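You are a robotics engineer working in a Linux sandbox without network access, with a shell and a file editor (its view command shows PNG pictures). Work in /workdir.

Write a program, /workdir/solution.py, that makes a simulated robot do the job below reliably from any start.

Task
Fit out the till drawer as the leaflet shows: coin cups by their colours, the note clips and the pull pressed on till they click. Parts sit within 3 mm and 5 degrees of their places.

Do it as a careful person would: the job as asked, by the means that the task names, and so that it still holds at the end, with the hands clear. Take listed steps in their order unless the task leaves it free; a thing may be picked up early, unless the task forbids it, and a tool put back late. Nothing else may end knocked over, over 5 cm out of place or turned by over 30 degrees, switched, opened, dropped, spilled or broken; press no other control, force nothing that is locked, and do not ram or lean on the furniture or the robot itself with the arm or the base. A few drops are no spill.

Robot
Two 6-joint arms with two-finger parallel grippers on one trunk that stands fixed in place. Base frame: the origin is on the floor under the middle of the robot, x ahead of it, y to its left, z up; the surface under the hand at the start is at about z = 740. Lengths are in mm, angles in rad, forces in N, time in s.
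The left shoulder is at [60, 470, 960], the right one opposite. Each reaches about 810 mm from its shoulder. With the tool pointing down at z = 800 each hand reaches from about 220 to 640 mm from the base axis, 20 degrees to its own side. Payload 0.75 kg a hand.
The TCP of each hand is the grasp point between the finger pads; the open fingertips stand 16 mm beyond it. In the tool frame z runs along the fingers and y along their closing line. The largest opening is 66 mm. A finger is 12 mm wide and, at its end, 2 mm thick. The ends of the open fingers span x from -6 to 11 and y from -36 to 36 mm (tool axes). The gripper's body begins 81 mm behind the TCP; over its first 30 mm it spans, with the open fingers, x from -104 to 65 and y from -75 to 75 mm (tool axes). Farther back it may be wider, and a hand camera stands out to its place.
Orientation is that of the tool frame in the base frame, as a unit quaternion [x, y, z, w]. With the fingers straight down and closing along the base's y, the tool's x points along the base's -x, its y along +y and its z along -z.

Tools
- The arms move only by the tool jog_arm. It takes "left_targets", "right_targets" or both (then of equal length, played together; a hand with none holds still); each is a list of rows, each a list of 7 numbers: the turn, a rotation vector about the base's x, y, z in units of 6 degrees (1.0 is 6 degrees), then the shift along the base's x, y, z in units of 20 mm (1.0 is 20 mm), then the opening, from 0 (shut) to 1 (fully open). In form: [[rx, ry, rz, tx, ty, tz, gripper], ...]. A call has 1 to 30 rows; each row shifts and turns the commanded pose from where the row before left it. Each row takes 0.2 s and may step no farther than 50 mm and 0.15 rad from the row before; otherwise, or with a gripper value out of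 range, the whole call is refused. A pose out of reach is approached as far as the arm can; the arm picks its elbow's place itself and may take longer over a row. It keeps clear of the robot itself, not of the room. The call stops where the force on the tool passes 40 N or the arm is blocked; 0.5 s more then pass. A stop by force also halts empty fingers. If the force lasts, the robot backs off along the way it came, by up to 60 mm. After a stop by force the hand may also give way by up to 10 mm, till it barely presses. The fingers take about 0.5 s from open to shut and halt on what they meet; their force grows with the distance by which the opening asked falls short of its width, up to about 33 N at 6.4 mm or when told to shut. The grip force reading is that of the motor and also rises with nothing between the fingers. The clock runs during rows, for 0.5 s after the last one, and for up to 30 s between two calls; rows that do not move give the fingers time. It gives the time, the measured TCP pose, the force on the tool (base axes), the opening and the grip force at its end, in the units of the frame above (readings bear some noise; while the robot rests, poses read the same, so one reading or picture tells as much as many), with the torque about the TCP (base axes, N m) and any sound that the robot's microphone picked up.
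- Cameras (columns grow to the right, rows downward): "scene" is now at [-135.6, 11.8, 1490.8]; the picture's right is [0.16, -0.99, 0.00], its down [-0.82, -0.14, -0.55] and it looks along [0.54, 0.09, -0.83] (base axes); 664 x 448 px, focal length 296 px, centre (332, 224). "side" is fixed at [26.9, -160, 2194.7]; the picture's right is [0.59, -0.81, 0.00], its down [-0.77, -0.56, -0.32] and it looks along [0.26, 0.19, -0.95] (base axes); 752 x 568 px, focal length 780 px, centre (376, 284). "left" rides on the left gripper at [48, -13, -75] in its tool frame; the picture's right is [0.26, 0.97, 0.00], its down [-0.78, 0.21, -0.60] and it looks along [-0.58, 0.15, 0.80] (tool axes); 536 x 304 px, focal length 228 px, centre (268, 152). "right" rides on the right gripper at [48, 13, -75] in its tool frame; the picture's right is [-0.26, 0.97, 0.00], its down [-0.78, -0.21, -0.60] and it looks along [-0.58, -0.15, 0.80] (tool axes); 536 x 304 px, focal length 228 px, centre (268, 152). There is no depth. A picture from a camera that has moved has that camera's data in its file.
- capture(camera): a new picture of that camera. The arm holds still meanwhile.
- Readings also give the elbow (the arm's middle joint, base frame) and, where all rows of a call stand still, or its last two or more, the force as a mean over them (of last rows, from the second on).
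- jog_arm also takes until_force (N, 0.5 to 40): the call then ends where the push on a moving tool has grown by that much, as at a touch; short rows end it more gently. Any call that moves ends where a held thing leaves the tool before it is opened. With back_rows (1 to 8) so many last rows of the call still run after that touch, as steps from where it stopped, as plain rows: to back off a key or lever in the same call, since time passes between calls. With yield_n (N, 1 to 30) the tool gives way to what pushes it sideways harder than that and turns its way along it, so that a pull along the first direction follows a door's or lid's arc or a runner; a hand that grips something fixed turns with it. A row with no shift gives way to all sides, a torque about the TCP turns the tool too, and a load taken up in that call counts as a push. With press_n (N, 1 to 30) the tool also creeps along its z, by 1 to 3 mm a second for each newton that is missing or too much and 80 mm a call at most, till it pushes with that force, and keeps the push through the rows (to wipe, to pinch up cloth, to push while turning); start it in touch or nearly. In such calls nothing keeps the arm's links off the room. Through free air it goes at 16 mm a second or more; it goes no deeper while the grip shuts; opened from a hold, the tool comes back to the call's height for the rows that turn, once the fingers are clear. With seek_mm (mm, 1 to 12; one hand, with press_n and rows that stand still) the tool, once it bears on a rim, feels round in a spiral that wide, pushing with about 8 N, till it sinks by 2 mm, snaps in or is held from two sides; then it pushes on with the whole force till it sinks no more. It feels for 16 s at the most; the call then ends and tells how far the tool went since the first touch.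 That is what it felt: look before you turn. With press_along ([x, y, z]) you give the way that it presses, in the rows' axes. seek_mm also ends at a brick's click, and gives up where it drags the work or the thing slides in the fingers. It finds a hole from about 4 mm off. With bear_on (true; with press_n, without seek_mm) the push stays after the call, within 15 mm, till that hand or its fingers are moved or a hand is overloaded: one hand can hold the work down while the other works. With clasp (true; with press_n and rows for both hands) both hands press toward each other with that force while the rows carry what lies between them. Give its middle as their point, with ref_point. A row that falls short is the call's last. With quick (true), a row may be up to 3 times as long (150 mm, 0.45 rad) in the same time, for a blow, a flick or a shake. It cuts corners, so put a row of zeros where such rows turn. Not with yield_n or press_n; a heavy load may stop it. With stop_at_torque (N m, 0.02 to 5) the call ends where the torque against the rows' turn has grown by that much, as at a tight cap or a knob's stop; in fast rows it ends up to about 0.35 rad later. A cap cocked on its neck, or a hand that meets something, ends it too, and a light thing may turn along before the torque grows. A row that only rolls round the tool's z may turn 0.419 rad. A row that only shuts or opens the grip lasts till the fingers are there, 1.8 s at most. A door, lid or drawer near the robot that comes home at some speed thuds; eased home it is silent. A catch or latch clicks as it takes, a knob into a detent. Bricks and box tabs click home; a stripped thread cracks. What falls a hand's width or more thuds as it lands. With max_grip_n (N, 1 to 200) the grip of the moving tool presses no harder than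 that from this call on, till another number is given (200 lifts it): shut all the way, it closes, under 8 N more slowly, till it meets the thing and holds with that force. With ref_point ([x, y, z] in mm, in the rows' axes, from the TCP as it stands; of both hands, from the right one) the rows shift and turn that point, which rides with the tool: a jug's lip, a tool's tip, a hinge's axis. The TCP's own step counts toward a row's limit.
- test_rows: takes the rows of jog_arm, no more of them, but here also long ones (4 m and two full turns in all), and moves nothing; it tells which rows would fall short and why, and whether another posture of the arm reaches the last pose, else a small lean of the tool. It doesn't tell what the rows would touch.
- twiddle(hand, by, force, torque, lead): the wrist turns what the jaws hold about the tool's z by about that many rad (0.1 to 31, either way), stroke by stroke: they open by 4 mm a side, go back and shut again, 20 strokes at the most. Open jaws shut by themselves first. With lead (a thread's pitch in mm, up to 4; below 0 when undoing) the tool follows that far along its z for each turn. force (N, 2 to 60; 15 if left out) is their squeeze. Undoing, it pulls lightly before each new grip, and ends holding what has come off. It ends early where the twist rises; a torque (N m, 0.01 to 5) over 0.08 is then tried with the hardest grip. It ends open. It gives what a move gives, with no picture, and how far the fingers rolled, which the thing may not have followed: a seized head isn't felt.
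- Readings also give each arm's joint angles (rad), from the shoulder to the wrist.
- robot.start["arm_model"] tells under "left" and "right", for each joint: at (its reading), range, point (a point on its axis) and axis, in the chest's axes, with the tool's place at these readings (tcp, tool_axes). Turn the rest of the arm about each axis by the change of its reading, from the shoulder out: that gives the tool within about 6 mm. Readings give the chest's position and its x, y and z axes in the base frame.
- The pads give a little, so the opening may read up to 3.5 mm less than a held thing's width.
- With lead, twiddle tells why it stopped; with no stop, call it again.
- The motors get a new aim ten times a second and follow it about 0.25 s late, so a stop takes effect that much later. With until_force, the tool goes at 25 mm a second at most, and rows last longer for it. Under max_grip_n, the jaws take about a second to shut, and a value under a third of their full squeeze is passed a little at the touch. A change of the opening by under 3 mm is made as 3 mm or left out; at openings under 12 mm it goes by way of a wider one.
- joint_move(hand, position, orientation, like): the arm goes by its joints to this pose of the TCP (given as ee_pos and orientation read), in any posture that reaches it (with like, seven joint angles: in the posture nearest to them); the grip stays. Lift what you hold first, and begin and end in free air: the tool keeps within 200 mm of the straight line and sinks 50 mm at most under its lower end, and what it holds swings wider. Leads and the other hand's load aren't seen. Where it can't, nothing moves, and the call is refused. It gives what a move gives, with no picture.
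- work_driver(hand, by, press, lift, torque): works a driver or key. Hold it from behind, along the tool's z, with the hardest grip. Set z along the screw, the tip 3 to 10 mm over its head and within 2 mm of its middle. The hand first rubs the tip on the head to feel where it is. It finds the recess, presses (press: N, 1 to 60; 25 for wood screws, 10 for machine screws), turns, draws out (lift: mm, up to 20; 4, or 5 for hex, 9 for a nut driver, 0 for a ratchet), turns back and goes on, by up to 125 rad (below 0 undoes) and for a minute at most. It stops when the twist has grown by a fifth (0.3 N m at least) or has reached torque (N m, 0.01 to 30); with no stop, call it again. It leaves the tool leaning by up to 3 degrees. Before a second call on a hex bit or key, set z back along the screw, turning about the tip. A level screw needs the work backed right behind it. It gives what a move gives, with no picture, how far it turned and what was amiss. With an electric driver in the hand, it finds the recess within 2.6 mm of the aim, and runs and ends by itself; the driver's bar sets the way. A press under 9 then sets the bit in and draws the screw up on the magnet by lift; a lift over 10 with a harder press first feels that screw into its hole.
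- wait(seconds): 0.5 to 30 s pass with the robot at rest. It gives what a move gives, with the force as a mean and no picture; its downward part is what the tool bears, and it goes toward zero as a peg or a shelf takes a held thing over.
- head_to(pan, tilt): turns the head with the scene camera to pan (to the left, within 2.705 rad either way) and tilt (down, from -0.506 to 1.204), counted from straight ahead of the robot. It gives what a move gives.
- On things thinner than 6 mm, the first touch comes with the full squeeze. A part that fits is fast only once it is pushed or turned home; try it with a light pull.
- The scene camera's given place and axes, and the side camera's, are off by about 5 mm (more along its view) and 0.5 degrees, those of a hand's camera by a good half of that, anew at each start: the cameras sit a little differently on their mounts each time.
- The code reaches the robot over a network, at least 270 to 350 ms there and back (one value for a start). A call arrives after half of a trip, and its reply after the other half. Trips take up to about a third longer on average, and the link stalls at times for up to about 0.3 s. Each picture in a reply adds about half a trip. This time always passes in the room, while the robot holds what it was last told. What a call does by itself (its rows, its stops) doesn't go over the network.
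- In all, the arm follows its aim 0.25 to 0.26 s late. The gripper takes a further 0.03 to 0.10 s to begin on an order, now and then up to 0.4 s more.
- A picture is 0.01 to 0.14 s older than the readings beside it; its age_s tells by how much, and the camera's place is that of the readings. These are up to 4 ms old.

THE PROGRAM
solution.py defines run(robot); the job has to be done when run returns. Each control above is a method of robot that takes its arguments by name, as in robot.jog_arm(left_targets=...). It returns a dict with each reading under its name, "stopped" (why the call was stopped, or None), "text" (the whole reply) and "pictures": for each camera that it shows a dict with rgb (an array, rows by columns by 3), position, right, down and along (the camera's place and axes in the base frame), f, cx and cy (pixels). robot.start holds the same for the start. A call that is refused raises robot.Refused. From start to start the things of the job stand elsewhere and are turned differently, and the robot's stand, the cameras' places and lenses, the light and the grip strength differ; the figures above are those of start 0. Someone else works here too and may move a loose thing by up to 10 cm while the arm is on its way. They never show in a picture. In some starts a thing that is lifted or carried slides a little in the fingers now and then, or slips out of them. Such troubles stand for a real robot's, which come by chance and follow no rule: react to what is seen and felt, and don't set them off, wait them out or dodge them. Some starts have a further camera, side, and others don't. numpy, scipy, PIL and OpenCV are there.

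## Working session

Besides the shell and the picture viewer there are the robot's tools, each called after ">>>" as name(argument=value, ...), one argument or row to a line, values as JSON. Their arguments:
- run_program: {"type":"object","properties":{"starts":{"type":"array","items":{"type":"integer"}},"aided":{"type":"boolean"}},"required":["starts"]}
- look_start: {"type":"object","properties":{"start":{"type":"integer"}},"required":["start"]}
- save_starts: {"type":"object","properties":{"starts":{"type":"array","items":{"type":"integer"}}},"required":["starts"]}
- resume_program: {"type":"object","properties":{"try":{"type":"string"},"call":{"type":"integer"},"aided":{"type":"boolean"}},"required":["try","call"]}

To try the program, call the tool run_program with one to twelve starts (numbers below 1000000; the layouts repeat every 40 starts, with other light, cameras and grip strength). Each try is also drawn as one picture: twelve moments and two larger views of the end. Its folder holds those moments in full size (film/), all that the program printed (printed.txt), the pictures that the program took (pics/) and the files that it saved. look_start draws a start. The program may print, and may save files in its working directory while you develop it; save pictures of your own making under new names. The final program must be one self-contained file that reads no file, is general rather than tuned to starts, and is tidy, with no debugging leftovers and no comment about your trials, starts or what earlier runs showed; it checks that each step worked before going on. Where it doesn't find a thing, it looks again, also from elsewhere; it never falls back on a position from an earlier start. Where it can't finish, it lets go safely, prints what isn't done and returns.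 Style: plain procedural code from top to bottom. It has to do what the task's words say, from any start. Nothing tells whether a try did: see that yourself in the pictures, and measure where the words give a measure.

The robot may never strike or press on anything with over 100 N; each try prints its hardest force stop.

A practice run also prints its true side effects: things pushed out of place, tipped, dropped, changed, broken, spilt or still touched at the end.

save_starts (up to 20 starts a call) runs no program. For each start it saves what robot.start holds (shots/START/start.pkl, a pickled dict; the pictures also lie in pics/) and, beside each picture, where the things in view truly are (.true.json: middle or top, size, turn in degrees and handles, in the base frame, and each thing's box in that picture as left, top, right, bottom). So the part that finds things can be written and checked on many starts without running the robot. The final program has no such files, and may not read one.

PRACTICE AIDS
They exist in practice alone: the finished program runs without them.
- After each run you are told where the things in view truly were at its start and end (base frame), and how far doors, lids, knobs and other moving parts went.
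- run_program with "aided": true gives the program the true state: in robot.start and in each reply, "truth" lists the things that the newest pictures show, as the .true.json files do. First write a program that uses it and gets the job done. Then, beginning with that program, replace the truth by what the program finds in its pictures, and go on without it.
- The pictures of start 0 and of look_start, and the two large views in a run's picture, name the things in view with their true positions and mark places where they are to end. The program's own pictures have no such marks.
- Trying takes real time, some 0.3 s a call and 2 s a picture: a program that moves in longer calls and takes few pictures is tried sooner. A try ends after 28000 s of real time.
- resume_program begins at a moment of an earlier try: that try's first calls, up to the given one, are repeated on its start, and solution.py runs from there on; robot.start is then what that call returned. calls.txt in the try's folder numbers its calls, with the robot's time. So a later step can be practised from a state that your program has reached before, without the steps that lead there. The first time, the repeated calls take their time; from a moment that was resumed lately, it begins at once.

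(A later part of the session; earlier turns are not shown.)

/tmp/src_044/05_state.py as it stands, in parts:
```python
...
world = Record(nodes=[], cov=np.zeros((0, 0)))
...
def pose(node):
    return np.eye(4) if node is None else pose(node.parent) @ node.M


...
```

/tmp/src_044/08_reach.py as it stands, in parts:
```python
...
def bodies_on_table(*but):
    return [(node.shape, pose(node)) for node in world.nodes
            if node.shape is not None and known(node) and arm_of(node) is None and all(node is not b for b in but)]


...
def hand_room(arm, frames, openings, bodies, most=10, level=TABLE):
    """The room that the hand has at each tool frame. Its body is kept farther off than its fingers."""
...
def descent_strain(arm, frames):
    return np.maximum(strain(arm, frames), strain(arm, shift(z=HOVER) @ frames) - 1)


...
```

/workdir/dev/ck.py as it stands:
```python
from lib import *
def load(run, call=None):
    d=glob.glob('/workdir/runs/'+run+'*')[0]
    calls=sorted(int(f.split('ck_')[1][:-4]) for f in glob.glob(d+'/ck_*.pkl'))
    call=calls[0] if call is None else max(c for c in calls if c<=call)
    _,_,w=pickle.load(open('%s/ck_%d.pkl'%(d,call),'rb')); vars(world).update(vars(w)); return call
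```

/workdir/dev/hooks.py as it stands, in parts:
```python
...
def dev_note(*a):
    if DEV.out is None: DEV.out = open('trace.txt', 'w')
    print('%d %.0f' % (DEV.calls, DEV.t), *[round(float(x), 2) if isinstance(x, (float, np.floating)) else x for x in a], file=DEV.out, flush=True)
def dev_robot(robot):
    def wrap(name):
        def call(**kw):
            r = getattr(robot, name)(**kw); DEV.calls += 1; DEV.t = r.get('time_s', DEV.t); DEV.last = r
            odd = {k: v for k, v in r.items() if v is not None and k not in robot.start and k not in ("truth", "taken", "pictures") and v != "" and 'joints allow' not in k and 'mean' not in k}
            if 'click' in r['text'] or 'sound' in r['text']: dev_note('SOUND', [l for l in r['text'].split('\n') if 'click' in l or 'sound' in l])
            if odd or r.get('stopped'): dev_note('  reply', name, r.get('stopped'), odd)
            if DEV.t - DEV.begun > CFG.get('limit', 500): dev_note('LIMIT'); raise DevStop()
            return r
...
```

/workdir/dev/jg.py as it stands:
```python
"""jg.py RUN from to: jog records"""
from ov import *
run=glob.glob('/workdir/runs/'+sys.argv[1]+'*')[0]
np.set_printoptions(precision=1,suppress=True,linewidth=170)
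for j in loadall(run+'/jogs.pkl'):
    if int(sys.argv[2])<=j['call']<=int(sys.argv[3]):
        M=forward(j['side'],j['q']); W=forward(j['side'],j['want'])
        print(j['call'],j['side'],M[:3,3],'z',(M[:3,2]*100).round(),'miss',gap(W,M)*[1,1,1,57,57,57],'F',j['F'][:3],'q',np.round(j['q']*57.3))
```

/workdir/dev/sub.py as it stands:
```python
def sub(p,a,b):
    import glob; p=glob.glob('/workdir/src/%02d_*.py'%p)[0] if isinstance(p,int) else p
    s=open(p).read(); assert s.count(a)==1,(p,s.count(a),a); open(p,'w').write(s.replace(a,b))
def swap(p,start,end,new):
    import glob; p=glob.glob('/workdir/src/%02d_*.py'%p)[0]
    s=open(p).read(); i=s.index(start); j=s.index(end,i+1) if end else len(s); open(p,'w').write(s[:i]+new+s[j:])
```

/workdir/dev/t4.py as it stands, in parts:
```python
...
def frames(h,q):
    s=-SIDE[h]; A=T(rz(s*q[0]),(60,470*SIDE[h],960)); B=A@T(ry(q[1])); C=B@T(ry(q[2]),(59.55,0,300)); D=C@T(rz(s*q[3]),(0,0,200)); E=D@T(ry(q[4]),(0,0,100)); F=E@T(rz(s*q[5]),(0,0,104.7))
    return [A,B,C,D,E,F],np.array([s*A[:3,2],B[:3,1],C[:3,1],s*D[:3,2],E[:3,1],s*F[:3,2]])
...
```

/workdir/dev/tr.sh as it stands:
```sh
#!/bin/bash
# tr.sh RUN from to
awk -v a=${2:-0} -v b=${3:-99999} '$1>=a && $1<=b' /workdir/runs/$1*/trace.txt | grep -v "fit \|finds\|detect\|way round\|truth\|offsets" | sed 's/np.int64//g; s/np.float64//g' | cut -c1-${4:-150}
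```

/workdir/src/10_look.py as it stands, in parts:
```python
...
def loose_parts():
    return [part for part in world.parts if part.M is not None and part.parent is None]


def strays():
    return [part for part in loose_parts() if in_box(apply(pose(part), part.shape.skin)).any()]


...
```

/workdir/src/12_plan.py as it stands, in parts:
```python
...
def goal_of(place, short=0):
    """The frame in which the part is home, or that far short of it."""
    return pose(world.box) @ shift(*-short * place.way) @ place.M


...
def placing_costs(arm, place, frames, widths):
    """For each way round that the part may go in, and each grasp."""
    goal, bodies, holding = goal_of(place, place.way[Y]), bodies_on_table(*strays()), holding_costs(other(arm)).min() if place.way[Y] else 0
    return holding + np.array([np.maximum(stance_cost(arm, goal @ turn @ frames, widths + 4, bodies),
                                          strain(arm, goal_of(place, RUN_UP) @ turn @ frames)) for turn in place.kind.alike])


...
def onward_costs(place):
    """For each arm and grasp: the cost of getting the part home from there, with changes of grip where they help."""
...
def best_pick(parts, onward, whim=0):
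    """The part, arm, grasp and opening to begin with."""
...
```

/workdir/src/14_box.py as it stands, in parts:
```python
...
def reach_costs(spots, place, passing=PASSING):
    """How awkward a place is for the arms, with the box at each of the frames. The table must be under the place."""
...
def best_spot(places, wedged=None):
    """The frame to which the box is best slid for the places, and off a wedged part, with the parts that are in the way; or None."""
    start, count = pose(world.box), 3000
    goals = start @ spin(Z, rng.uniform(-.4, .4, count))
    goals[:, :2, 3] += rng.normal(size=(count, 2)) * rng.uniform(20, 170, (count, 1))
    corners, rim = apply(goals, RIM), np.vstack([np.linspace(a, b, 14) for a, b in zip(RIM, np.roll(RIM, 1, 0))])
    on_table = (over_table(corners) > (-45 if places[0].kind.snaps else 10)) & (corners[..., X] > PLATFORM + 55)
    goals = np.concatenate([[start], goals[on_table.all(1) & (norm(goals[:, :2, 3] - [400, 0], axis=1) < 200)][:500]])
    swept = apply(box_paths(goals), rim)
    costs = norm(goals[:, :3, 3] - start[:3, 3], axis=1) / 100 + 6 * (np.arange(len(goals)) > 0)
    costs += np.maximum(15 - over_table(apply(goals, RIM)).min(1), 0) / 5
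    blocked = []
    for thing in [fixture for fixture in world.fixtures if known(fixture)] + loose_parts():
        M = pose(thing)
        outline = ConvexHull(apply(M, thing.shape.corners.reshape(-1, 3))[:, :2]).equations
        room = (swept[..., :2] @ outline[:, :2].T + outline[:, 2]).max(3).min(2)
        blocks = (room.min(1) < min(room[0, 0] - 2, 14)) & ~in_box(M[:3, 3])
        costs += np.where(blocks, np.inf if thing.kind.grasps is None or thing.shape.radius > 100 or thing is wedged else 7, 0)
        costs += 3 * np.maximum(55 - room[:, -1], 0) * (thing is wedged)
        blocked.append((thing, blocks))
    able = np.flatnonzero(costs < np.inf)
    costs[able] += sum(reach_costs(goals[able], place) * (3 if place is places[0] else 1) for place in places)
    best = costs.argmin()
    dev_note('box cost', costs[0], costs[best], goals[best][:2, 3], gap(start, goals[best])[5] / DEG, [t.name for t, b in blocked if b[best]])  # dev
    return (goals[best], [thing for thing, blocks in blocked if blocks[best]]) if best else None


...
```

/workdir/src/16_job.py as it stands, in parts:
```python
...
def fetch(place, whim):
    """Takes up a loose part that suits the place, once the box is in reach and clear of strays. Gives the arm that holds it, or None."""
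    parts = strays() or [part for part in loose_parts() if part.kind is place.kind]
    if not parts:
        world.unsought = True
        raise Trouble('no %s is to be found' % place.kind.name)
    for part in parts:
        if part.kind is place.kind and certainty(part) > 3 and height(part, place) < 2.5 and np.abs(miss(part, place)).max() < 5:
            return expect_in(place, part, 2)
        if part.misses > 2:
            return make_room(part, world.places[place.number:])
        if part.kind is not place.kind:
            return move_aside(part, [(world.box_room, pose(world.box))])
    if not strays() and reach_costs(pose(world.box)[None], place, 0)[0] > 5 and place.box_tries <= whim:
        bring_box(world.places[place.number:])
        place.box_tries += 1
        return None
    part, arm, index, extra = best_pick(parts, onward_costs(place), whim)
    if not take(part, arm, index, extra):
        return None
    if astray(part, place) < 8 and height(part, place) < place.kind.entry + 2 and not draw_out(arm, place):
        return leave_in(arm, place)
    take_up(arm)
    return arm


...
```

>>> run_program(
  starts=[124,125,126,127,128,129,130,131,132,133],
  aided=true,
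)

```text
start 124: the program ran to its end; ended at 1741 s after 848 calls; force stops 0; side effects: none; picture: runs/046_start124/film.png
truly, at the start (base frame, mm): till drawer box middle [547.0, -42.0, 767.0], turned -92.0 degrees; long divider middle [513.0, -280.0, 757.0], turned -2.0 degrees; long divider middle [512.0, -318.0, 757.0], turned -2.0 degrees; short divider middle [510.0, -356.0, 757.0], turned -2.0 degrees; short divider middle [509.0, -394.0, 757.0], turned -2.0 degrees; short divider middle [508.0, -432.0, 757.0], turned -2.0 degrees; oak front middle [515.0, -237.0, 767.0], turned 178.0 degrees; coin cup middle [529.0, 330.0, 760.0], turned -1.0 degrees; coin cup middle [434.0, 523.0, 760.0], turned 153.0 degrees; coin cup middle [466.0, 194.0, 760.0], turned -179.0 degrees; coin cup middle [397.0, 278.0, 760.0], turned -18.0 degrees; coin cup middle [619.0, 493.0, 760.0], turned 9.0 degrees; coin cup middle [454.0, 441.0, 760.0], turned -34.0 degrees; coin cup middle [405.0, 164.0, 760.0], turned -97.0 degrees; coin cup middle [470.0, 265.0, 760.0], turned -104.0 degrees; brass pull middle [383.0, 45.0, 748.0], turned -91.0 degrees
truly, at the end (base frame, mm): till drawer box middle [483.0, 42.0, 767.0], turned -111.0 degrees; long divider middle [408.0, 71.0, 761.0], turned 69.0 degrees; long divider middle [460.0, 51.0, 761.0], turned 69.0 degrees; short divider middle [515.0, 108.0, 761.0], turned -21.0 degrees; short divider middle [489.0, 40.0, 761.0], turned -21.0 degrees; short divider middle [464.0, -27.0, 761.0], turned -21.0 degrees; oak front middle [385.0, 79.0, 771.0], turned -111.0 degrees; coin cup middle [478.0, 178.0, 768.0], turned -111.0 degrees; coin cup middle [452.0, 111.0, 768.0], turned 69.0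 degrees; coin cup middle [466.0, 148.0, 768.0], turned 69.0 degrees; coin cup middle [441.0, 81.0, 768.0], turned 69.0 degrees; coin cup middle [415.0, 13.0, 768.0], turned -111.0 degrees; coin cup middle [427.0, 43.0, 768.0], turned 69.0 degrees; coin cup middle [402.0, -25.0, 768.0], turned -110.0 degrees; coin cup middle [390.0, -55.0, 768.0], turned -111.0 degrees; brass pull middle [531.0, 490.0, 748.0], turned 2.0 degrees
SURVEY t=162 b 4 d 5 d 5 d 6 d 5 d? 6 f 5 c 4 c 4 c 3 c 2 c 5 c 3 c 2 c 3 p 3 unknown: []
0:472 1:552 2:680 3:780 4:876 5:953 6:1019 7:1082 8:1139 9:1209 10:1306 11:1404 12:1550 13:1621 14:1690 15!!:1732

start 125: the program ran to its end; ended at 2190 s after 1071 calls; force stops 0; side effects: none; picture: runs/046_start125/film.png
truly, at the start (base frame, mm): till drawer box middle [568.0, -48.0, 767.0], turned -87.0 degrees; long divider middle [518.0, -294.0, 757.0], turned 2.0 degrees; long divider middle [519.0, -332.0, 757.0], turned 2.0 degrees; short divider middle [521.0, -370.0, 757.0], turned 2.0 degrees; short divider middle [522.0, -408.0, 757.0], turned 2.0 degrees; short divider middle [524.0, -446.0, 757.0], turned 2.0 degrees; oak front middle [516.0, -251.0, 767.0], turned -178.0 degrees; coin cup middle [438.0, 345.0, 760.0], turned -108.0 degrees; coin cup middle [338.0, 367.0, 760.0], turned -64.0 degrees; coin cup middle [514.0, 148.0, 760.0], turned -85.0 degrees; coin cup middle [344.0, 235.0, 760.0], turned -120.0 degrees; coin cup middle [413.0, 423.0, 760.0], turned -54.0 degrees; coin cup middle [356.0, 297.0, 760.0], turned -96.0 degrees; coin cup middle [387.0, 140.0, 760.0], turned -69.0 degrees; coin cup middle [424.0, 230.0, 760.0], turned -106.0 degrees; brass pull middle [391.0, 29.0, 748.0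], turned -94.0 degrees
truly, at the end (base frame, mm): till drawer box middle [469.0, -5.0, 767.0], turned -81.0 degrees; long divider middle [389.0, -18.0, 761.0], turned 99.0 degrees; long divider middle [444.0, -9.0, 761.0], turned 99.0 degrees; short divider middle [463.0, 67.0, 761.0], turned 9.0 degrees; short divider middle [486.0, -75.0, 761.0], turned 9.0 degrees; short divider middle [475.0, -4.0, 761.0], turned 9.0 degrees; oak front middle [365.0, -21.0, 771.0], turned -81.0 degrees; coin cup middle [408.0, 38.0, 768.0], turned 99.0 degrees; coin cup middle [396.0, 109.0, 768.0], turned -81.0 degrees; coin cup middle [401.0, 77.0, 768.0], turned -81.0 degrees; coin cup middle [425.0, -65.0, 768.0], turned 99.0 degrees; coin cup middle [413.0, 7.0, 768.0], turned 99.0 degrees; coin cup middle [420.0, -33.0, 768.0], turned 99.0 degrees; coin cup middle [436.0, -136.0, 768.0], turned -81.0 degrees; coin cup middle [431.0, -105.0, 768.0], turned 99.0 degrees; brass pull middle [352.0, -24.0, 771.0], turned 99.0 degrees
SURVEY t=127 b 7 d 5 d 4 d? 5 d? 5 d? 4 f? 6 c 10 c 9 c 9 c 9 c 10 c 9 c 8 c 9 p 8 unknown: []
0:324 1:383 2:506 3:602 4:686 5:803 6:862 7:941 8:1002 9:1077 10:1143 11:1335 12:1481 13:1640 14:1700 15:1799 16:1914 17:2057 18:2180

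start 126: the program ran to its end; ended at 1884 s after 923 calls; force stops 1, the hardest at 59 N; side effects: none; picture: runs/046_start126/film.png
truly, at the start (base frame, mm): till drawer box middle [462.0, -25.0, 767.0], turned -88.0 degrees; long divider middle [452.0, -248.0, 757.0], turned 1.0 degrees; long divider middle [453.0, -286.0, 757.0], turned 1.0 degrees; short divider middle [454.0, -324.0, 757.0], turned 1.0 degrees; short divider middle [455.0, -362.0, 757.0], turned 1.0 degrees; short divider middle [455.0, -400.0, 757.0], turned 1.0 degrees; oak front middle [452.0, -205.0, 767.0], turned -179.0 degrees; coin cup middle [435.0, 403.0, 760.0], turned -94.0 degrees; coin cup middle [349.0, 541.0, 760.0], turned -159.0 degrees; coin cup middle [290.0, 109.0, 760.0], turned -93.0 degrees; coin cup middle [292.0, 292.0, 760.0], turned -103.0 degrees; coin cup middle [538.0, 479.0, 760.0], turned 84.0 degrees; coin cup middle [339.0, 405.0, 760.0], turned 153.0 degrees; coin cup middle [369.0, 205.0, 760.0], turned 57.0 degrees; coin cup middle [398.0, 290.0, 760.0], turned 76.0 degrees; brass pull middle [292.0, 35.0, 748.0], turned -84.0 degrees
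truly, at the end (base frame, mm): till drawer box middle [463.0, 0.0, 767.0], turned -75.0 degrees; long divider middle [439.0, -6.0, 761.0], turned 105.0 degrees; long divider middle [385.0, -21.0, 761.0], turned 105.0 degrees; short divider middle [450.0, 71.0, 761.0], turned 15.0 degrees; short divider middle [469.0, 2.0, 761.0], turned 15.0 degrees; short divider middle [488.0, -67.0, 761.0], turned 15.0 degrees; oak front middle [362.0, -28.0, 771.0], turned -75.0 degrees; coin cup middle [399.0, 36.0, 768.0], turned -75.0 degrees; coin cup middle [388.0, 74.0, 768.0], turned 105.0 degrees; coin cup middle [379.0, 106.0, 768.0], turned -74.0 degrees; coin cup middle [417.0, -32.0, 768.0], turned 105.0 degrees; coin cup middle [427.0, -63.0, 768.0], turned 105.0 degrees; coin cup middle [407.0, 5.0, 768.0], turned 105.0 degrees; coin cup middle [369.0, 205.0, 760.0], turned 57.0 degrees; coin cup middle [398.0, 290.0, 760.0], turned 76.0 degrees; brass pull middle [292.0, 35.0, 748.0], turned -84.0 degrees
SURVEY t=151 b 1 d 1 d 1 d? 2 d? 2 d? 2 f? 2 c 1 c 2 c 0 c 0 c 1 c 1 c 1 c 1 p 1 unknown: []
0:271 1:350 2:440 3:530 4:624 5:789 6:850 7:1005 8:1062 9:1118 10:1180 11!!:1881

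start 127: the program ran to its end; ended at 2011 s after 983 calls; force stops 0; side effects: none; picture: runs/046_start127/film.png
truly, at the start (base frame, mm): till drawer box middle [570.0, 62.0, 767.0], turned -78.0 degrees; long divider middle [518.0, -198.0, 757.0], turned 5.0 degrees; long divider middle [521.0, -236.0, 757.0], turned 5.0 degrees; short divider middle [525.0, -274.0, 757.0], turned 5.0 degrees; short divider middle [529.0, -312.0, 757.0], turned 5.0 degrees; short divider middle [532.0, -349.0, 757.0], turned 5.0 degrees; oak front middle [514.0, -155.0, 767.0], turned -175.0 degrees; coin cup middle [421.0, 474.0, 760.0], turned 162.0 degrees; coin cup middle [331.0, 469.0, 760.0], turned 16.0 degrees; coin cup middle [417.0, 257.0, 760.0], turned -86.0 degrees; coin cup middle [338.0, 324.0, 760.0], turned -90.0 degrees; coin cup middle [342.0, 566.0, 760.0], turned 32.0 degrees; coin cup middle [324.0, 396.0, 760.0], turned -84.0 degrees; coin cup middle [332.0, 229.0, 760.0], turned -84.0 degrees; coin cup middle [419.0, 370.0, 760.0], turned -105.0 degrees; brass pull middle [367.0, 27.0, 748.0], turned -52.0 degrees
truly, at the end (base frame, mm): till drawer box middle [452.0, 61.0, 767.0], turned -74.0 degrees; long divider middle [427.0, 55.0, 761.0], turned 106.0 degrees; long divider middle [374.0, 40.0, 761.0], turned 106.0 degrees; short divider middle [437.0, 132.0, 761.0], turned 16.0 degrees; short divider middle [457.0, 63.0, 761.0], turned 16.0 degrees; short divider middle [477.0, -6.0, 761.0], turned 16.0 degrees; oak front middle [351.0, 33.0, 771.0], turned -74.0 degrees; coin cup middle [375.0, 135.0, 768.0], turned 106.0 degrees; coin cup middle [366.0, 166.0, 768.0], turned -74.0 degrees; coin cup middle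 [386.0, 98.0, 768.0], turned -74.0 degrees; coin cup middle [405.0, 29.0, 768.0], turned -74.0 degrees; coin cup middle [394.0, 67.0, 768.0], turned -74.0 degrees; coin cup middle [414.0, -2.0, 768.0], turned 106.0 degrees; coin cup middle [425.0, -42.0, 768.0], turned 106.0 degrees; coin cup middle [434.0, -73.0, 768.0], turned -74.0 degrees; brass pull middle [338.0, 29.0, 771.0], turned 106.0 degrees
SURVEY t=142 b 7 d 7 d 7 d? 6 d? 5 d? 7 f 7 c 10 c 9 c 8 c 8 c 10 c 9 c 8 c 9 p 7 unknown: []
0:269 1:328 2:489 3:701 4:805 5:882 6:951 7:1011 8:1066 9:1131 10:1187 11:1293 12:1366 13:1443 14:1510 15:1577 16:1710 17:1832 18:2001

start 128: the program ran to its end; ended at 1787 s after 872 calls; force stops 0; side effects: none; picture: runs/046_start128/film.png
truly, at the start (base frame, mm): till drawer box middle [443.0, -56.0, 767.0], turned -101.0 degrees; long divider middle [377.0, -300.0, 757.0], turned -4.0 degrees; long divider middle [374.0, -338.0, 757.0], turned -4.0 degrees; short divider middle [371.0, -376.0, 757.0], turned -4.0 degrees; short divider middle [368.0, -414.0, 757.0], turned -4.0 degrees; short divider middle [366.0, -452.0, 757.0], turned -4.0 degrees; oak front middle [380.0, -258.0, 767.0], turned 176.0 degrees; coin cup middle [342.0, 348.0, 760.0], turned -122.0 degrees; coin cup middle [266.0, 426.0, 760.0], turned -11.0 degrees; coin cup middle [358.0, 167.0, 760.0], turned -27.0 degrees; coin cup middle [282.0, 243.0, 760.0], turned -73.0 degrees; coin cup middle [338.0, 469.0, 760.0], turned 0.0 degrees; coin cup middle [262.0, 332.0, 760.0], turned -132.0 degrees; coin cup middle [250.0, 166.0, 760.0], turned -179.0 degrees; coin cup middle [398.0, 234.0, 760.0], turned -71.0 degrees; brass pull middle [270.0, -88.0,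 748.0], turned -85.0 degrees
truly, at the end (base frame, mm): till drawer box middle [411.0, -42.0, 767.0], turned -80.0 degrees; long divider middle [331.0, -56.0, 761.0], turned 100.0 degrees; long divider middle [386.0, -46.0, 761.0], turned 100.0 degrees; short divider middle [404.0, 30.0, 761.0], turned 10.0 degrees; short divider middle [416.0, -40.0, 761.0], turned 10.0 degrees; short divider middle [430.0, -111.0, 761.0], turned 10.0 degrees; oak front middle [308.0, -61.0, 771.0], turned -80.0 degrees; coin cup middle [349.0, 1.0, 768.0], turned 100.0 degrees; coin cup middle [342.0, 39.0, 768.0], turned -80.0 degrees; coin cup middle [336.0, 71.0, 768.0], turned -80.0 degrees; coin cup middle [362.0, -70.0, 768.0], turned 100.0 degrees; coin cup middle [355.0, -31.0, 768.0], turned 100.0 degrees; coin cup middle [368.0, -102.0, 768.0], turned -80.0 degrees; coin cup middle [375.0, -142.0, 768.0], turned -80.0 degrees; coin cup middle [381.0, -173.0, 768.0], turned -80.0 degrees; brass pull middle [579.0, -352.0, 748.0], turned 121.0 degrees
SURVEY t=125 b 7 d 8 d 8 d? 9 d? 9 d? 9 f? 8 c 4 c 3 c 6 c 5 c 3 c 4 c 6 c 5 p 8 unknown: []
0:262 1:334 2:449 3:547 4:650 5:804 6:879 7:937 8:1002 9:1056 10:1311 11:1422 12:1475 13:1544 14:1606 15:1681 16:1780 17!!:1780

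start 129: the program ran to its end; ended at 1808 s after 909 calls; force stops 0; side effects: none; picture: runs/046_start129/film.png
truly, at the start (base frame, mm): till drawer box middle [499.0, -26.0, 767.0], turned -87.0 degrees; long divider middle [454.0, -291.0, 757.0], turned 3.0 degrees; long divider middle [456.0, -329.0, 757.0], turned 3.0 degrees; short divider middle [458.0, -367.0, 757.0], turned 3.0 degrees; short divider middle [460.0, -405.0, 757.0], turned 3.0 degrees; short divider middle [462.0, -443.0, 757.0], turned 3.0 degrees; oak front middle [452.0, -248.0, 767.0], turned -177.0 degrees; coin cup middle [474.0, 201.0, 760.0], turned -109.0 degrees; coin cup middle [302.0, 374.0, 760.0], turned 113.0 degrees; coin cup middle [375.0, 168.0, 760.0], turned 5.0 degrees; coin cup middle [393.0, 301.0, 760.0], turned 92.0 degrees; coin cup middle [414.0, 486.0, 760.0], turned 179.0 degrees; coin cup middle [298.0, 269.0, 760.0], turned -92.0 degrees; coin cup middle [292.0, 160.0, 760.0], turned -4.0 degrees; coin cup middle [376.0, 247.0, 760.0], turned -87.0 degrees; brass pull middle [299.0, 72.0, 748.0], turned -71.0 degrees
truly, at the end (base frame, mm): till drawer box middle [437.0, -22.0, 767.0], turned -74.0 degrees; long divider middle [359.0, -44.0, 761.0], turned 106.0 degrees; long divider middle [413.0, -29.0, 761.0], turned 106.0 degrees; short divider middle [423.0, 49.0, 761.0], turned 16.0 degrees; short divider middle [462.0, -90.0, 761.0], turned 16.0 degrees; short divider middle [443.0, -21.0, 761.0], turned 16.0 degrees; oak front middle [336.0, -51.0, 771.0], turned -74.0 degrees; coin cup middle [361.0, 52.0, 768.0], turned -74.0 degrees; coin cup middle [353.0, 83.0, 768.0], turned 106.0 degrees; coin cup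 middle [372.0, 14.0, 768.0], turned 106.0 degrees; coin cup middle [381.0, -17.0, 768.0], turned 106.0 degrees; coin cup middle [391.0, -55.0, 768.0], turned -74.0 degrees; coin cup middle [400.0, -86.0, 768.0], turned -74.0 degrees; coin cup middle [420.0, -157.0, 768.0], turned -74.0 degrees; coin cup middle [411.0, -126.0, 768.0], turned 106.0 degrees; brass pull middle [323.0, -54.0, 771.0], turned 106.0 degrees
SURVEY t=131 b 4 d 3 d 3 d? 3 d? 3 d 3 f? 2 c 5 c 4 c 4 c 4 c 5 c 4 c 4 c 4 p 4 unknown: []
0:256 1:324 2:417 3:501 4:599 5:668 6:727 7:777 8:835 9:888 10:948 11:1175 12:1277 13:1351 14:1409 15:1479 16:1574 17:1696 18:1798

start 130: the program ran to its end; ended at 1860 s after 932 calls; force stops 0; side effects: none; picture: runs/046_start130/film.png
truly, at the start (base frame, mm): till drawer box middle [481.0, -107.0, 767.0], turned -16.0 degrees; long divider middle [390.0, -330.0, 757.0], turned -5.0 degrees; long divider middle [386.0, -368.0, 757.0], turned -5.0 degrees; short divider middle [383.0, -406.0, 757.0], turned -5.0 degrees; short divider middle [395.0, -445.0, 757.0], turned -5.0 degrees; short divider middle [376.0, -481.0, 757.0], turned -5.0 degrees; oak front middle [394.0, -287.0, 767.0], turned 175.0 degrees; coin cup middle [392.0, 320.0, 760.0], turned -120.0 degrees; coin cup middle [320.0, 463.0, 760.0], turned 90.0 degrees; coin cup middle [454.0, 95.0, 760.0], turned 17.0 degrees; coin cup middle [383.0, 112.0, 760.0], turned -122.0 degrees; coin cup middle [396.0, 425.0, 760.0], turned 75.0 degrees; coin cup middle [308.0, 223.0, 760.0], turned -64.0 degrees; coin cup middle [282.0, 132.0, 760.0], turned -134.0 degrees; coin cup middle [424.0, 208.0, 760.0], turned -112.0 degrees; brass pull middle [274.0, 30.0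, 748.0], turned -76.0 degrees
truly, at the end (base frame, mm): till drawer box middle [443.0, -91.0, 767.0], turned -27.0 degrees; long divider middle [431.0, -113.0, 761.0], turned -27.0 degrees; long divider middle [406.0, -163.0, 761.0], turned -27.0 degrees; short divider middle [445.0, -85.0, 761.0], turned 63.0 degrees; short divider middle [509.0, -118.0, 761.0], turned 63.0 degrees; short divider middle [381.0, -52.0, 761.0], turned 63.0 degrees; oak front middle [395.0, -184.0, 771.0], turned -27.0 degrees; coin cup middle [337.0, -96.0, 768.0], turned -27.0 degrees; coin cup middle [371.0, -113.0, 768.0], turned -27.0 degrees; coin cup middle [308.0, -81.0, 768.0], turned -27.0 degrees; coin cup middle [400.0, -128.0, 768.0], turned -27.0 degrees; coin cup middle [464.0, -161.0, 768.0], turned -27.0 degrees; coin cup middle [436.0, -146.0, 768.0], turned 153.0 degrees; coin cup middle [529.0, -195.0, 768.0], turned 153.0 degrees; coin cup middle [501.0, -180.0, 768.0], turned -27.0 degrees; brass pull middle [274.0, 30.0, 748.0], turned -76.0 degrees
SURVEY t=132 b 3 d 3 d 4 d? 3 d? 3 d? 4 f? 3 c 3 c 2 c 3 c 3 c 2 c 2 c 2 c 2 p 2 unknown: []
0:224 1:285 2:370 3:466 4:558 5:658 6:720 7:817 8:882 9:977 10:1102 11:1224 12:1327 13:1428 14:1504 15:1768 16:1853 17!!:1853

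start 131: the program ran to its end; ended at 1971 s after 991 calls; force stops 0; side effects: none; picture: runs/046_start131/film.png
truly, at the start (base frame, mm): till drawer box middle [550.0, 66.0, 767.0], turned -80.0 degrees; long divider middle [499.0, -188.0, 757.0], turned 6.0 degrees; long divider middle [503.0, -226.0, 757.0], turned 6.0 degrees; short divider middle [508.0, -264.0, 757.0], turned 6.0 degrees; short divider middle [512.0, -302.0, 757.0], turned 6.0 degrees; short divider middle [516.0, -339.0, 757.0], turned 6.0 degrees; oak front middle [494.0, -146.0, 767.0], turned -174.0 degrees; coin cup middle [371.0, 400.0, 760.0], turned -163.0 degrees; coin cup middle [318.0, 584.0, 760.0], turned -76.0 degrees; coin cup middle [370.0, 275.0, 760.0], turned -100.0 degrees; coin cup middle [287.0, 356.0, 760.0], turned -86.0 degrees; coin cup middle [428.0, 531.0, 760.0], turned -12.0 degrees; coin cup middle [301.0, 489.0, 760.0], turned -149.0 degrees; coin cup middle [298.0, 243.0, 760.0], turned -20.0 degrees; coin cup middle [364.0, 331.0, 760.0], turned -86.0 degrees; brass pull middle [340.0, 144.0, 748.0], turned -69.0 degrees
truly, at the end (base frame, mm): till drawer box middle [420.0, 47.0, 767.0], turned -74.0 degrees; long divider middle [342.0, 25.0, 761.0], turned 106.0 degrees; long divider middle [396.0, 41.0, 761.0], turned 106.0 degrees; short divider middle [406.0, 119.0, 761.0], turned 16.0 degrees; short divider middle [445.0, -20.0, 761.0], turned 16.0 degrees; short divider middle [425.0, 49.0, 761.0], turned 16.0 degrees; oak front middle [319.0, 19.0, 771.0], turned -74.0 degrees; coin cup middle [335.0, 153.0, 768.0], turned 106.0 degrees; coin cup middle [354.0, 84.0, 768.0], turned 106.0 degrees; coin cup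 middle [343.0, 122.0, 768.0], turned -74.0 degrees; coin cup middle [382.0, -16.0, 768.0], turned 106.0 degrees; coin cup middle [363.0, 53.0, 768.0], turned -74.0 degrees; coin cup middle [374.0, 15.0, 768.0], turned 106.0 degrees; coin cup middle [394.0, -56.0, 768.0], turned 106.0 degrees; coin cup middle [403.0, -87.0, 768.0], turned -74.0 degrees; brass pull middle [306.0, 15.0, 771.0], turned 106.0 degrees
SURVEY t=160 b 1 d 1 d 1 d? 0 d? 1 d? 1 f 1 c 0 c 2 c 0 c 1 c 2 c 1 c 0 c 1 p 0 unknown: []
0:327 1:486 2:620 3:727 4:811 5:888 6:948 7:998 8:1063 9:1119 10:1182 11:1282 12:1340 13:1418 14:1473 15:1594 16:1724 17:1821 18:1961

start 132: the program ran to its end; ended at 1843 s after 935 calls; force stops 0; side effects: none; picture: runs/046_start132/film.png
truly, at the start (base frame, mm): till drawer box middle [492.0, -15.0, 767.0], turned -70.0 degrees; long divider middle [397.0, -262.0, 757.0], turned -3.0 degrees; long divider middle [395.0, -300.0, 757.0], turned -3.0 degrees; short divider middle [393.0, -338.0, 757.0], turned -3.0 degrees; short divider middle [374.0, -375.0, 757.0], turned -3.0 degrees; short divider middle [388.0, -414.0, 757.0], turned -3.0 degrees; oak front middle [400.0, -219.0, 767.0], turned 177.0 degrees; coin cup middle [346.0, 313.0, 760.0], turned 114.0 degrees; coin cup middle [305.0, 420.0, 760.0], turned -76.0 degrees; coin cup middle [381.0, 233.0, 760.0], turned -95.0 degrees; coin cup middle [303.0, 225.0, 760.0], turned -180.0 degrees; coin cup middle [453.0, 528.0, 760.0], turned 143.0 degrees; coin cup middle [267.0, 337.0, 760.0], turned -121.0 degrees; coin cup middle [272.0, 103.0, 760.0], turned 157.0 degrees; coin cup middle [416.0, 327.0, 760.0], turned -6.0 degrees; brass pull middle [259.0, -28.0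, 748.0], turned -73.0 degrees
truly, at the end (base frame, mm): till drawer box middle [410.0, 32.0, 767.0], turned -69.0 degrees; long divider middle [387.0, 23.0, 761.0], turned 111.0 degrees; long divider middle [334.0, 3.0, 761.0], turned 111.0 degrees; short divider middle [416.0, 34.0, 761.0], turned 21.0 degrees; short divider middle [390.0, 101.0, 761.0], turned 21.0 degrees; short divider middle [441.0, -33.0, 761.0], turned 21.0 degrees; oak front middle [312.0, -6.0, 771.0], turned -69.0 degrees; coin cup middle [316.0, 129.0, 768.0], turned 111.0 degrees; coin cup middle [341.0, 62.0, 768.0], turned -69.0 degrees; coin cup middle [327.0, 99.0, 768.0], turned -69.0 degrees; coin cup middle [367.0, -5.0, 768.0], turned 111.0 degrees; coin cup middle [353.0, 32.0, 768.0], turned 111.0 degrees; coin cup middle [379.0, -35.0, 768.0], turned -69.0 degrees; coin cup middle [393.0, -74.0, 768.0], turned 111.0 degrees; coin cup middle [405.0, -104.0, 768.0], turned 111.0 degrees; brass pull middle [300.0, -10.0, 771.0], turned -69.0 degrees
SURVEY t=152 b 3 d 4 d 4 d? 3 d 5 d 4 f? 3 c 2 c 2 c 3 c 3 c 3 c 3 c 3 c 3 p 3 unknown: []
0:310 1:403 2:483 3:580 4:665 5:754 6:815 7:867 8:922 9:1143 10:1206 11:1261 12:1329 13:1389 14:1444 15:1559 16:1673 17:1763 18:1833

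start 133: the program ran to its end; ended at 2025 s after 1005 calls; force stops 0; side effects: none; picture: runs/046_start133/film.png
truly, at the start (base frame, mm): till drawer box middle [464.0, -10.0, 767.0], turned 10.0 degrees; long divider middle [374.0, -245.0, 757.0], turned -6.0 degrees; long divider middle [370.0, -282.0, 757.0], turned -6.0 degrees; short divider middle [366.0, -320.0, 757.0], turned -6.0 degrees; short divider middle [362.0, -358.0, 757.0], turned -6.0 degrees; short divider middle [358.0, -396.0, 757.0], turned -6.0 degrees; oak front middle [379.0, -202.0, 767.0], turned 174.0 degrees; coin cup middle [487.0, 399.0, 760.0], turned 13.0 degrees; coin cup middle [284.0, 481.0, 760.0], turned -30.0 degrees; coin cup middle [412.0, 195.0, 760.0], turned -103.0 degrees; coin cup middle [288.0, 311.0, 760.0], turned 165.0 degrees; coin cup middle [503.0, 467.0, 760.0], turned 116.0 degrees; coin cup middle [408.0, 387.0, 760.0], turned -38.0 degrees; coin cup middle [341.0, 223.0, 760.0], turned -121.0 degrees; coin cup middle [367.0, 298.0, 760.0], turned -90.0 degrees; brass pull middle [251.0, 57.0, 748.0], turned -112.0 degrees
truly, at the end (base frame, mm): till drawer box middle [411.0, 19.0, 767.0], turned -12.0 degrees; long divider middle [406.0, -5.0, 761.0], turned -12.0 degrees; long divider middle [394.0, -60.0, 761.0], turned -12.0 degrees; short divider middle [341.0, 39.0, 761.0], turned 78.0 degrees; short divider middle [482.0, 10.0, 761.0], turned 78.0 degrees; short divider middle [412.0, 25.0, 761.0], turned 78.0 degrees; oak front middle [390.0, -84.0, 771.0], turned -12.0 degrees; coin cup middle [278.0, -8.0, 768.0], turned -12.0 degrees; coin cup middle [348.0, -22.0, 768.0], turned -12.0 degrees; coin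 cup middle [310.0, -14.0, 768.0], turned -12.0 degrees; coin cup middle [419.0, -37.0, 768.0], turned -12.0 degrees; coin cup middle [451.0, -44.0, 768.0], turned -12.0 degrees; coin cup middle [380.0, -29.0, 768.0], turned 168.0 degrees; coin cup middle [522.0, -58.0, 768.0], turned -12.0 degrees; coin cup middle [490.0, -52.0, 768.0], turned -12.0 degrees; brass pull middle [388.0, -97.0, 771.0], turned -12.0 degrees
SURVEY t=157 b 5 d 4 d 4 d? 3 d? 3 d? 4 f 3 c 8 c 10 c 6 c 7 c 9 c 8 c 6 c 7 p 3 unknown: []
0:284 1:371 2:458 3:569 4:820 5:933 6:998 7:1052 8:1107 9:1185 10:1259 11:1344 12:1409 13:1468 14:1525 15:1631 16:1732 17:1868 18:2016
```

```bash
cd /workdir/dev; python3 st.py 046 | grep '!\|STUCK\|NUDGE' | cut -c1-420
```

```text
124 1 @235 [244]!the fingers met something on the! R6 a3 33/38 R(1/1)
124 15 @827 SLID6 [845]!no way to take a note!
125 5 @345 [358]!the fingers met something on the! R12 [366]!a part slipped out of the! c R12 a4 35/39 -2/-1 R(-1/-0)
126 7 @429 L49 a2 29/29 20/26 50/56 a2 [467]!the red cup does not go! L49 a2 0/1 R(-1/1)
126 11 @590 L49 a2 24/25 16/20 41/45 45/48 [630]!stopped in row 9 (left hand):! R49 a3 4/4 c R49=34.4 [712]!the fingers did not close on! [739]!the fingers met something on the! R49=0.0 [751]!the fingers did not close on! NUDGE u u u u u [866]!no yellow cup is to be! u u
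127 3 @228 R6 [247]!a part slipped out of the! c R6 L6 a4 25/26 1/5 -2/-1 R(-0/-0)
127 4 @332 [338]!the short divider is not where! c R6 a1 24/24 1/2 -0/-0 R(-0/0)
127 17 @825 [833]!the fingers met something on the! L16.4 R20 a3 2/3 -2/-1 R(-2/0) *snap R(-0/0)
128 17 @869 [869]!no way to take a note!
129 11 @490 L49 L49 L49 a1 25/25 18/28 42/51 45/54 a2 [556]!the yellow cup does not go! L49 a1 -0/-0 R(-1/1)
129 17 @800 [806]!the note clip is not where! c L16.4 R20 a1 3/3 -1/-1 *snap R(-0/0)
130 12 @611 [620]!the fingers met something on the! R49 R49 a2 -0/0 R(-1/1)
130 17 @929 [929]!no way to take a note!
133 -2 @79 R10 *thud [89]!a part slipped out of the! c SLID2
133 3 @232 R6 [242]!a part slipped out of the! c R6 a2 26/26 2/3 1/1 R(-0/0)
133 4 @289 R6 a4 23/26 4/17 6/16 2/20 39/58 a2 [358]!the short divider does not go! [359]!no free spot for the short! L6 a3 26/26 5/5 -2/1 R(0/0)
133 17 @855 [863]!the fingers met something on the! L16.4 R16.2 L16.4 a5 3/3 0/1 *snap R(-0/0)
```

```bash
cd /workdir/dev && ./tr.sh 046_start124 827 846 | uniq | head -12; ./tr.sh 046_start128 860 870 | uniq -f2| head -8;  ./tr.sh 046_start130 925 930 | head -6; cat > t82.py <<'E'
from ck import *
for run,call,k in [('046_start128',869,17),('046_start130',929,17),('046_start124',846,15)]:
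    print(load(run,call)); place=world.places[k]
    print([(p.name,pose(p)[:3,3].round()) for p in loose_parts()], [p.name for p in strays()])
    print('reach',reach_costs(pose(world.box)[None],place,0), place.box_tries)
    g=place.kind.grasps; firm=g.costs<2
    for arm in world.arms:
        fr=goal_of(place)@g.frames[firm]
        s=descent_strain(arm,fr); r=hand_room(arm,fr,g.widths[firm]+4,bodies_on_table(),5)
        print(arm.name,placing_costs(arm,place,g.frames[firm],g.widths[firm]).min(), s.min(), r[s<np.inf].max(initial=-99))
    print(onward_costs(place).min(1))
E
python3 t82.py
```

```text
827 1690 RESULT note clip True True [-0.19 -0.2  -0.15] [1.2  0.2  0.58]
827 1690 STEP 15 note clip cpu 61 real 2783
830 1699 box cost 137.67 28.06 [487.05  52.03] -11.33 []
835 1714 box grip left 11 13.3
840 1722 box grip right 11 10.8
845 1732 slid [ 0.06  5.77  0.   -0.01 -0.   -0.54]
845 1732 box cost 21.78 21.78 [486.98  46.26] 0.0 []
845 1732 pick cost inf [] []
845 1732 TROUBLE no way to take a note clip and get it to its place
845 1732 pick cost inf [] []
845 1732 TROUBLE no way to take a note clip and get it to its place
845 1732 pick cost inf [] []
860 1765 height [ 0.74 -0.1   1.6 ] [ 1.46 -0.03  1.83]
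861 1769 pressed 1.63 [-10.7, 10.8, 13.3]
862 1769 height [2.49 0.35 0.79] [3.99 0.67 1.53]
863 1772   reply jog_arm None {'left hand out of reach, approached as far as the arm can': 'row 9 (row 9: joint 2 at its end (1 is at the shoulder); s
869 1780 RESULT note clip True True [ 0.29 -0.59  0.19] [1.11 0.17 2.09]
869 1780 STEP 17 note clip cpu 65 real 3108
869 1780 pick cost inf [] []
869 1780 TROUBLE no way to take a note clip and get it to its place
929 1853 RESULT note clip True True [ 0.   -0.03  0.01] [0.11 0.1  0.32]
929 1853 STEP 17 note clip cpu 66 real 3116
929 1853 pick cost inf [] []
929 1853 TROUBLE no way to take a note clip and get it to its place
929 1853 pick cost inf [] []
929 1853 TROUBLE no way to take a note clip and get it to its place
869
[('note clip', array([458., 429., 750.])), ('pull', array([ 585., -354.,  749.]))] []
reach [0.17] 0
left inf inf -99.0
right inf 0.1654203236898715 -0.9886330793505975
[inf inf]
929
[('note clip', array([676., 144., 750.])), ('pull', array([276.,  30., 748.]))] []
reach [1.35] 0
left inf 4.071305340476561 -6.503866082107072
right inf 1.3552181126872966 0.2168001537785358
[inf inf]
845
[('note clip', array([661., 317., 767.])), ('note clip', array([522., 417., 750.])), ('note clip', array([533., 233., 750.])), ('pull', array([530., 494., 749.]))] []
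reach [1.44] 1
left inf 1.4497485184658867 0.2168001537784221
right inf inf -99.0
[inf inf]
```

```bash
cd /workdir/dev && python3 - <<'E'
from sub import *
sub(12,"goal_of(place, place.way[Y]), bodies_on_table","goal_of(place, 1.5 * place.kind.snaps), bodies_on_table")
sub(16,'''    if not strays() and reach_costs(pose(world.box)[None], place, 0)[0] > 5 and place.box_tries <= whim:
''','''    onward, awkward = onward_costs(place), reach_costs(pose(world.box)[None], place, 0)[0] > 5
    if not strays() and (onward.min() == np.inf or awkward and place.box_tries <= whim):
''')
sub(16,"best_pick(parts, onward_costs(place), whim)","best_pick(parts, onward, whim)")
sub(14,'''    best = costs.argmin()
    dev_note('box cost\'''','''    costs[0] += 100 * (onward_costs(places[0]).min() == np.inf)
    best = costs.argmin()
    dev_note('box cost\'''')
E
python3 t82.py; ./tr.sh 046_start126 590 760 130 | grep -v "pick cost\|direct\|change\|doubt" | head -60; ./tr.sh 046_start126 429 470 | grep  "aim\|height\|since\|pressed"; ./tr.sh 046_start129 520 560 | grep  "aim\|height\|since\|pressed"
```

```text
869
[('note clip', array([458., 429., 750.])), ('pull', array([ 585., -354.,  749.]))] []
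reach [0.17] 0
left inf inf -99.0
right inf 0.1654203236898715 -0.9886330793505975
[inf inf]
929
[('note clip', array([676., 144., 750.])), ('pull', array([276.,  30., 748.]))] []
reach [1.35] 0
left inf 4.071305340476561 -6.503866082107072
right 2.65005340865315 1.3552181126872966 0.2168001537785358
[9.15 2.65]
845
[('note clip', array([661., 317., 767.])), ('note clip', array([522., 417., 750.])), ('note clip', array([533., 233., 750.])), ('pull', array([530., 494., 749.]))] []
reach [1.44] 1
left 2.744196809657793 1.4497485184658867 0.2168001537784221
right inf inf -99.0
[2.74 9.24]
590 1180 RESULT yellow cup True False [-0.1   0.13  0.09] [0.5  0.28 0.73]
590 1180 STEP 11 yellow cup cpu 52 real 1989
598 1193 closed left yellow cup 49 48.4
605 1205 aim [ 0.3  -0.7  42.29] [ 2.33 -0.5  43.93]
607 1208 aim [ 0.87 -0.15 40.14] [ 1.19 -0.07 40.35]
611 1228 pressed 25.47 [-0.1, 0.9, 7.1]
612 1228 height [ 1.69  0.05 24.12] [ 2.62  0.44 24.93]
613 1242   reply jog_arm stopped in row 28 (left hand): it sank and bears again, or is held from two sides; the commanded pose is 
613 1242 pressed 17.7 [-1.2, 1.9, 3.6]
614 1242 height [-5.45  0.1  15.53] [ 0.5  1.9 19.5]
617 1247 pressed 45.74 None
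618 1247 height [-0.46  0.82 41.39] [ 5.15  2.42 45.41]
620 1249 pressed 48.13 None
621 1249 height [ 0.11  1.78 44.6 ] [ 5.27  3.47 48.23]
630 1270   reply jog_arm stopped in row 9 (left hand): the force on the tool passed its limit at 59 N (the readings are from after
630 1270 TROUBLE stopped in row 9 (left hand): the force on the tool passed its limit at 59 N (the readings are from after the sto
631 1274   reply jog_arm None {'stops so far': '1, the hardest at 59 N'}
632 1275   reply joint_move None {'stops so far': '1, the hardest at 59 N'}
633 1282   reply jog_arm None {'stops so far': '1, the hardest at 59 N'}
635 1286   reply jog_arm None {'stops so far': '1, the hardest at 59 N'}
637 1289   reply jog_arm None {'stops so far': '1, the hardest at 59 N'}
639 1292   reply jog_arm None {'stops so far': '1, the hardest at 59 N'}
640 1293   reply jog_arm None {'stops so far': '1, the hardest at 59 N'}
641 1295   reply jog_arm None {'stops so far': '1, the hardest at 59 N'}
641 1295 closed right yellow cup 49 48.4
642 1296   reply jog_arm None {'stops so far': '1, the hardest at 59 N'}
643 1298   reply jog_arm None {'stops so far': '1, the hardest at 59 N'}
644 1303   reply jog_arm None {'stops so far': '1, the hardest at 59 N'}
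645 1308   reply jog_arm None {'stops so far': '1, the hardest at 59 N'}
647 1310   reply jog_arm None {'stops so far': '1, the hardest at 59 N'}
649 1318   reply jog_arm None {'stops so far': '1, the hardest at 59 N'}
651 1322   reply jog_arm None {'stops so far': '1, the hardest at 59 N'}
653 1328   reply jog_arm None {'stops so far': '1, the hardest at 59 N'}
655 1331   reply jog_arm None {'stops so far': '1, the hardest at 59 N'}
657 1331 aim [ 2.01  0.62 46.91] [ 2.42  0.94 47.44]
658 1335   reply jog_arm None {'stops so far': '1, the hardest at 59 N'}
660 1335 aim [ 0.59 -1.83 38.42] [ 1.15 -1.26 39.33]
661 1339   reply jog_arm None {'stops so far': '1, the hardest at 59 N'}
662 1339 aim [ 2.59  0.34 43.64] [ 2.74  0.75 44.05]
663 1346   reply jog_arm None {'stops so far': '1, the hardest at 59 N'}
664 1352   reply jog_arm None {'stops so far': '1, the hardest at 59 N'}
665 1354   reply jog_arm None {'stops so far': '1, the hardest at 59 N'}
666 1359   reply jog_arm None {'stops so far': '1, the hardest at 59 N'}
666 1359 pressed 4.03 [-2.6, -5.1, 7.8]
668 1359 height [-2.08  0.46  3.71] [-1.15  0.66  4.34]
669 1362   reply jog_arm None {'stops so far': '1, the hardest at 59 N'}
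670 1364   reply jog_arm None {'stops so far': '1, the hardest at 59 N'}
671 1365   reply jog_arm None {'stops so far': '1, the hardest at 59 N'}
672 1367   reply jog_arm None {'stops so far': '1, the hardest at 59 N'}
673 1368   reply jog_arm None {'stops so far': '1, the hardest at 59 N'}
675 1373   reply jog_arm None {'stops so far': '1, the hardest at 59 N'}
676 1374   reply joint_move None {'stops so far': '1, the hardest at 59 N'}
677 1376   reply jog_arm None {'stops so far': '1, the hardest at 59 N'}
679 1380   reply jog_arm None {'stops so far': '1, the hardest at 59 N'}
681 1384   reply jog_arm None {'stops so far': '1, the hardest at 59 N'}
683 1390   reply jog_arm None {'stops so far': '1, the hardest at 59 N'}
685 1394   reply jog_arm None {'stops so far': '1, the hardest at 59 N'}
686 1394   confirmed yellow cup 0.56
687 1398   reply jog_arm None {'stops so far': '1, the hardest at 59 N'}
689 1401   reply jog_arm None {'stops so far': '1, the hardest at 59 N'}
444 874 aim [ 3.87 -0.23 44.04] [ 4.34 -0.04 44.34]
446 878 aim [ 2.68  0.12 43.53] [ 2.96  0.19 43.8 ]
450 897 pressed 29.53 [2.3, -2.3, 7.1]
451 897 height [ 3.01 -0.39 28.56] [ 4.03 -0.13 29.19]
452 907 pressed 21.3 [-2.1, 1.4, 3.0]
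453 907 height [-4.26 -0.74 19.9 ] [ 3.4  -0.55 26.08]
456 912 pressed 55.78 None
457 912 height [ 1.51 -0.19 49.67] [ 8.92 -0.02 55.75]
464 926 aim [ 5.   -0.59 43.91] [ 5.67 -0.22 44.09]
467 929 aim [ 2.11 -0.23 42.61] [ 2.42 -0.15 42.95]
532 1020 aim [ 2.01 -0.24 45.55] [ 2.19 -0.13 45.76]
536 1039 pressed 25.53 [0.3, -1.0, 7.1]
537 1039 height [ 1.71  0.37 24.97] [ 2.16  0.61 25.05]
538 1057   reply jog_arm None {'the left tool went since the first touch': [0.2, -0.5, -6.0]}
538 1057 pressed 19.34 [5.6, -4.4, 4.7]
539 1057 height [-0.36  0.41 17.76] [11.34  0.99 27.71]
542 1062 pressed 50.6 None
543 1062 height [  0.86 -11.56  41.62] [ 12.08 -11.    50.79]
545 1064 pressed 54.06 None
546 1064 height [ -1.46 -22.52  45.18] [  9.59 -21.05  53.97]
553 1075 aim [ 3.24 -1.21 41.99] [ 3.3  -1.15 42.1 ]
556 1079 aim [ 1.01 -0.18 39.36] [ 1.51  0.07 39.55]
```

```bash
cd /workdir/dev && sed -i "s/and 'joints allow' not in k and 'mean' not in k}/and 'joints allow' not in k and 'mean' not in k and 'so far' not in k}/" hooks.py; sed -i 's/grep -v "fit /grep -v "so far.: .[0-9]*, the hardest at [0-9]* N.}$\\|fit /' tr.sh; python3 jg.py 046_start126 615 635; sed -n 621,631p ../runs/046_start126/calls.txt; grep "^630" ../runs/046_start126/trace.txt | head -1 | cut -c1-700; python3 ov.py 046_start126 2 0.6 623 625 627 629
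```

```text
616 1 [418.5 -49.  832.7] z [ 17. -57. -80.] miss [-0.   2.3 -9.6  0.8  0.4  0.1] F [ 0.5  1.6 -3.9] q [ 51.  45.  73.  26.  30. 138.]
619 1 [419.1 -49.3 835.5] z [ 17. -56. -81.] miss [ 0.4  1.2 -7.2  0.7  0.1  0.1] F [-3.5  4.2  0. ] q [ 51.  45.  72.  24.  32. 140.]
622 1 [418.3 -50.6 837. ] z [ 13. -49. -86.] miss [ 0.6  1.3 -4.5  0.4 -0.1  0.1] F [-6.1  7.9  0. ] q [ 52.  47.  65.  18.  41. 145.]
624 -1 [329.2 -93.3 924.9] z [ 19.  33. -93.] miss [ 3.4 -4.5 -4.9 -0.8  0.8 -0.1] F [-2.4 -5.2  0.1] q [ 54.  12. 105.   3.  42.   5.]
626 -1 [ 449.3 -157.5  858.6] z [-50.  42. -75.] miss [ 3.4  3.1 -3.8 -0.9 -0.5 -0.2] F [1.  0.7 1.9] q [25. 47. 64. 37. 89.  2.]
628 -1 [295.5 -65.1 904.4] z [ 60.  -2. -80.] miss [-2.1 -6.7 -1.9 -0.3  1.   0.1] F [-1.  -0.1  1.6] q [ 74.  22.  99. -44.  58.  50.]
631 -1 [ 329.6 -560.7 1003.7] z [   0.   -6. -100.] miss [-0.7  3.7  5.  -0.9 -0.6 -0.3] F [ 5.3 -0.2  1.4] q [-16. -14. 116.  -3.  77.  12.]
633 1 [420.   28.2 871. ] z [ 15. -98. -14.] miss [-3.9  3.7 -6.3  1.3  1.  -0.1] F [-3.1  3.1  2.6] q [  37.   41.  105.  126.   59. -130.]
635 -1 [442.4 -72.2 869.9] z [-31.  91. -27.] miss [ 4.3 -4.5 -8.5 -1.4  0.2 -0.8] F [-5.2 -3.1  2.9] q [  26.   48.   82.   82.   74. -105.]
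621 1249.9 s capture
622 1252.1 s jog_arm
623 1252.4 s capture
624 1256.9 s jog_arm
625 1257.2 s capture
626 1261.1 s jog_arm
627 1261.4 s capture
628 1266.6 s jog_arm
629 1266.9 s capture
630 1269.6 s jog_arm
631 1273.6 s jog_arm
630 1270   reply jog_arm stopped in row 9 (left hand): the force on the tool passed its limit at 59 N (the readings are from after the stop); the commanded pose is now the measured one {'stops so far': '1, the hardest at 59 N', 'stopped in row 9 (left hand)': 'the force on the tool passed its limit at 59 N (the readings are from after the stop); the commanded pose is now the measured one'}
```

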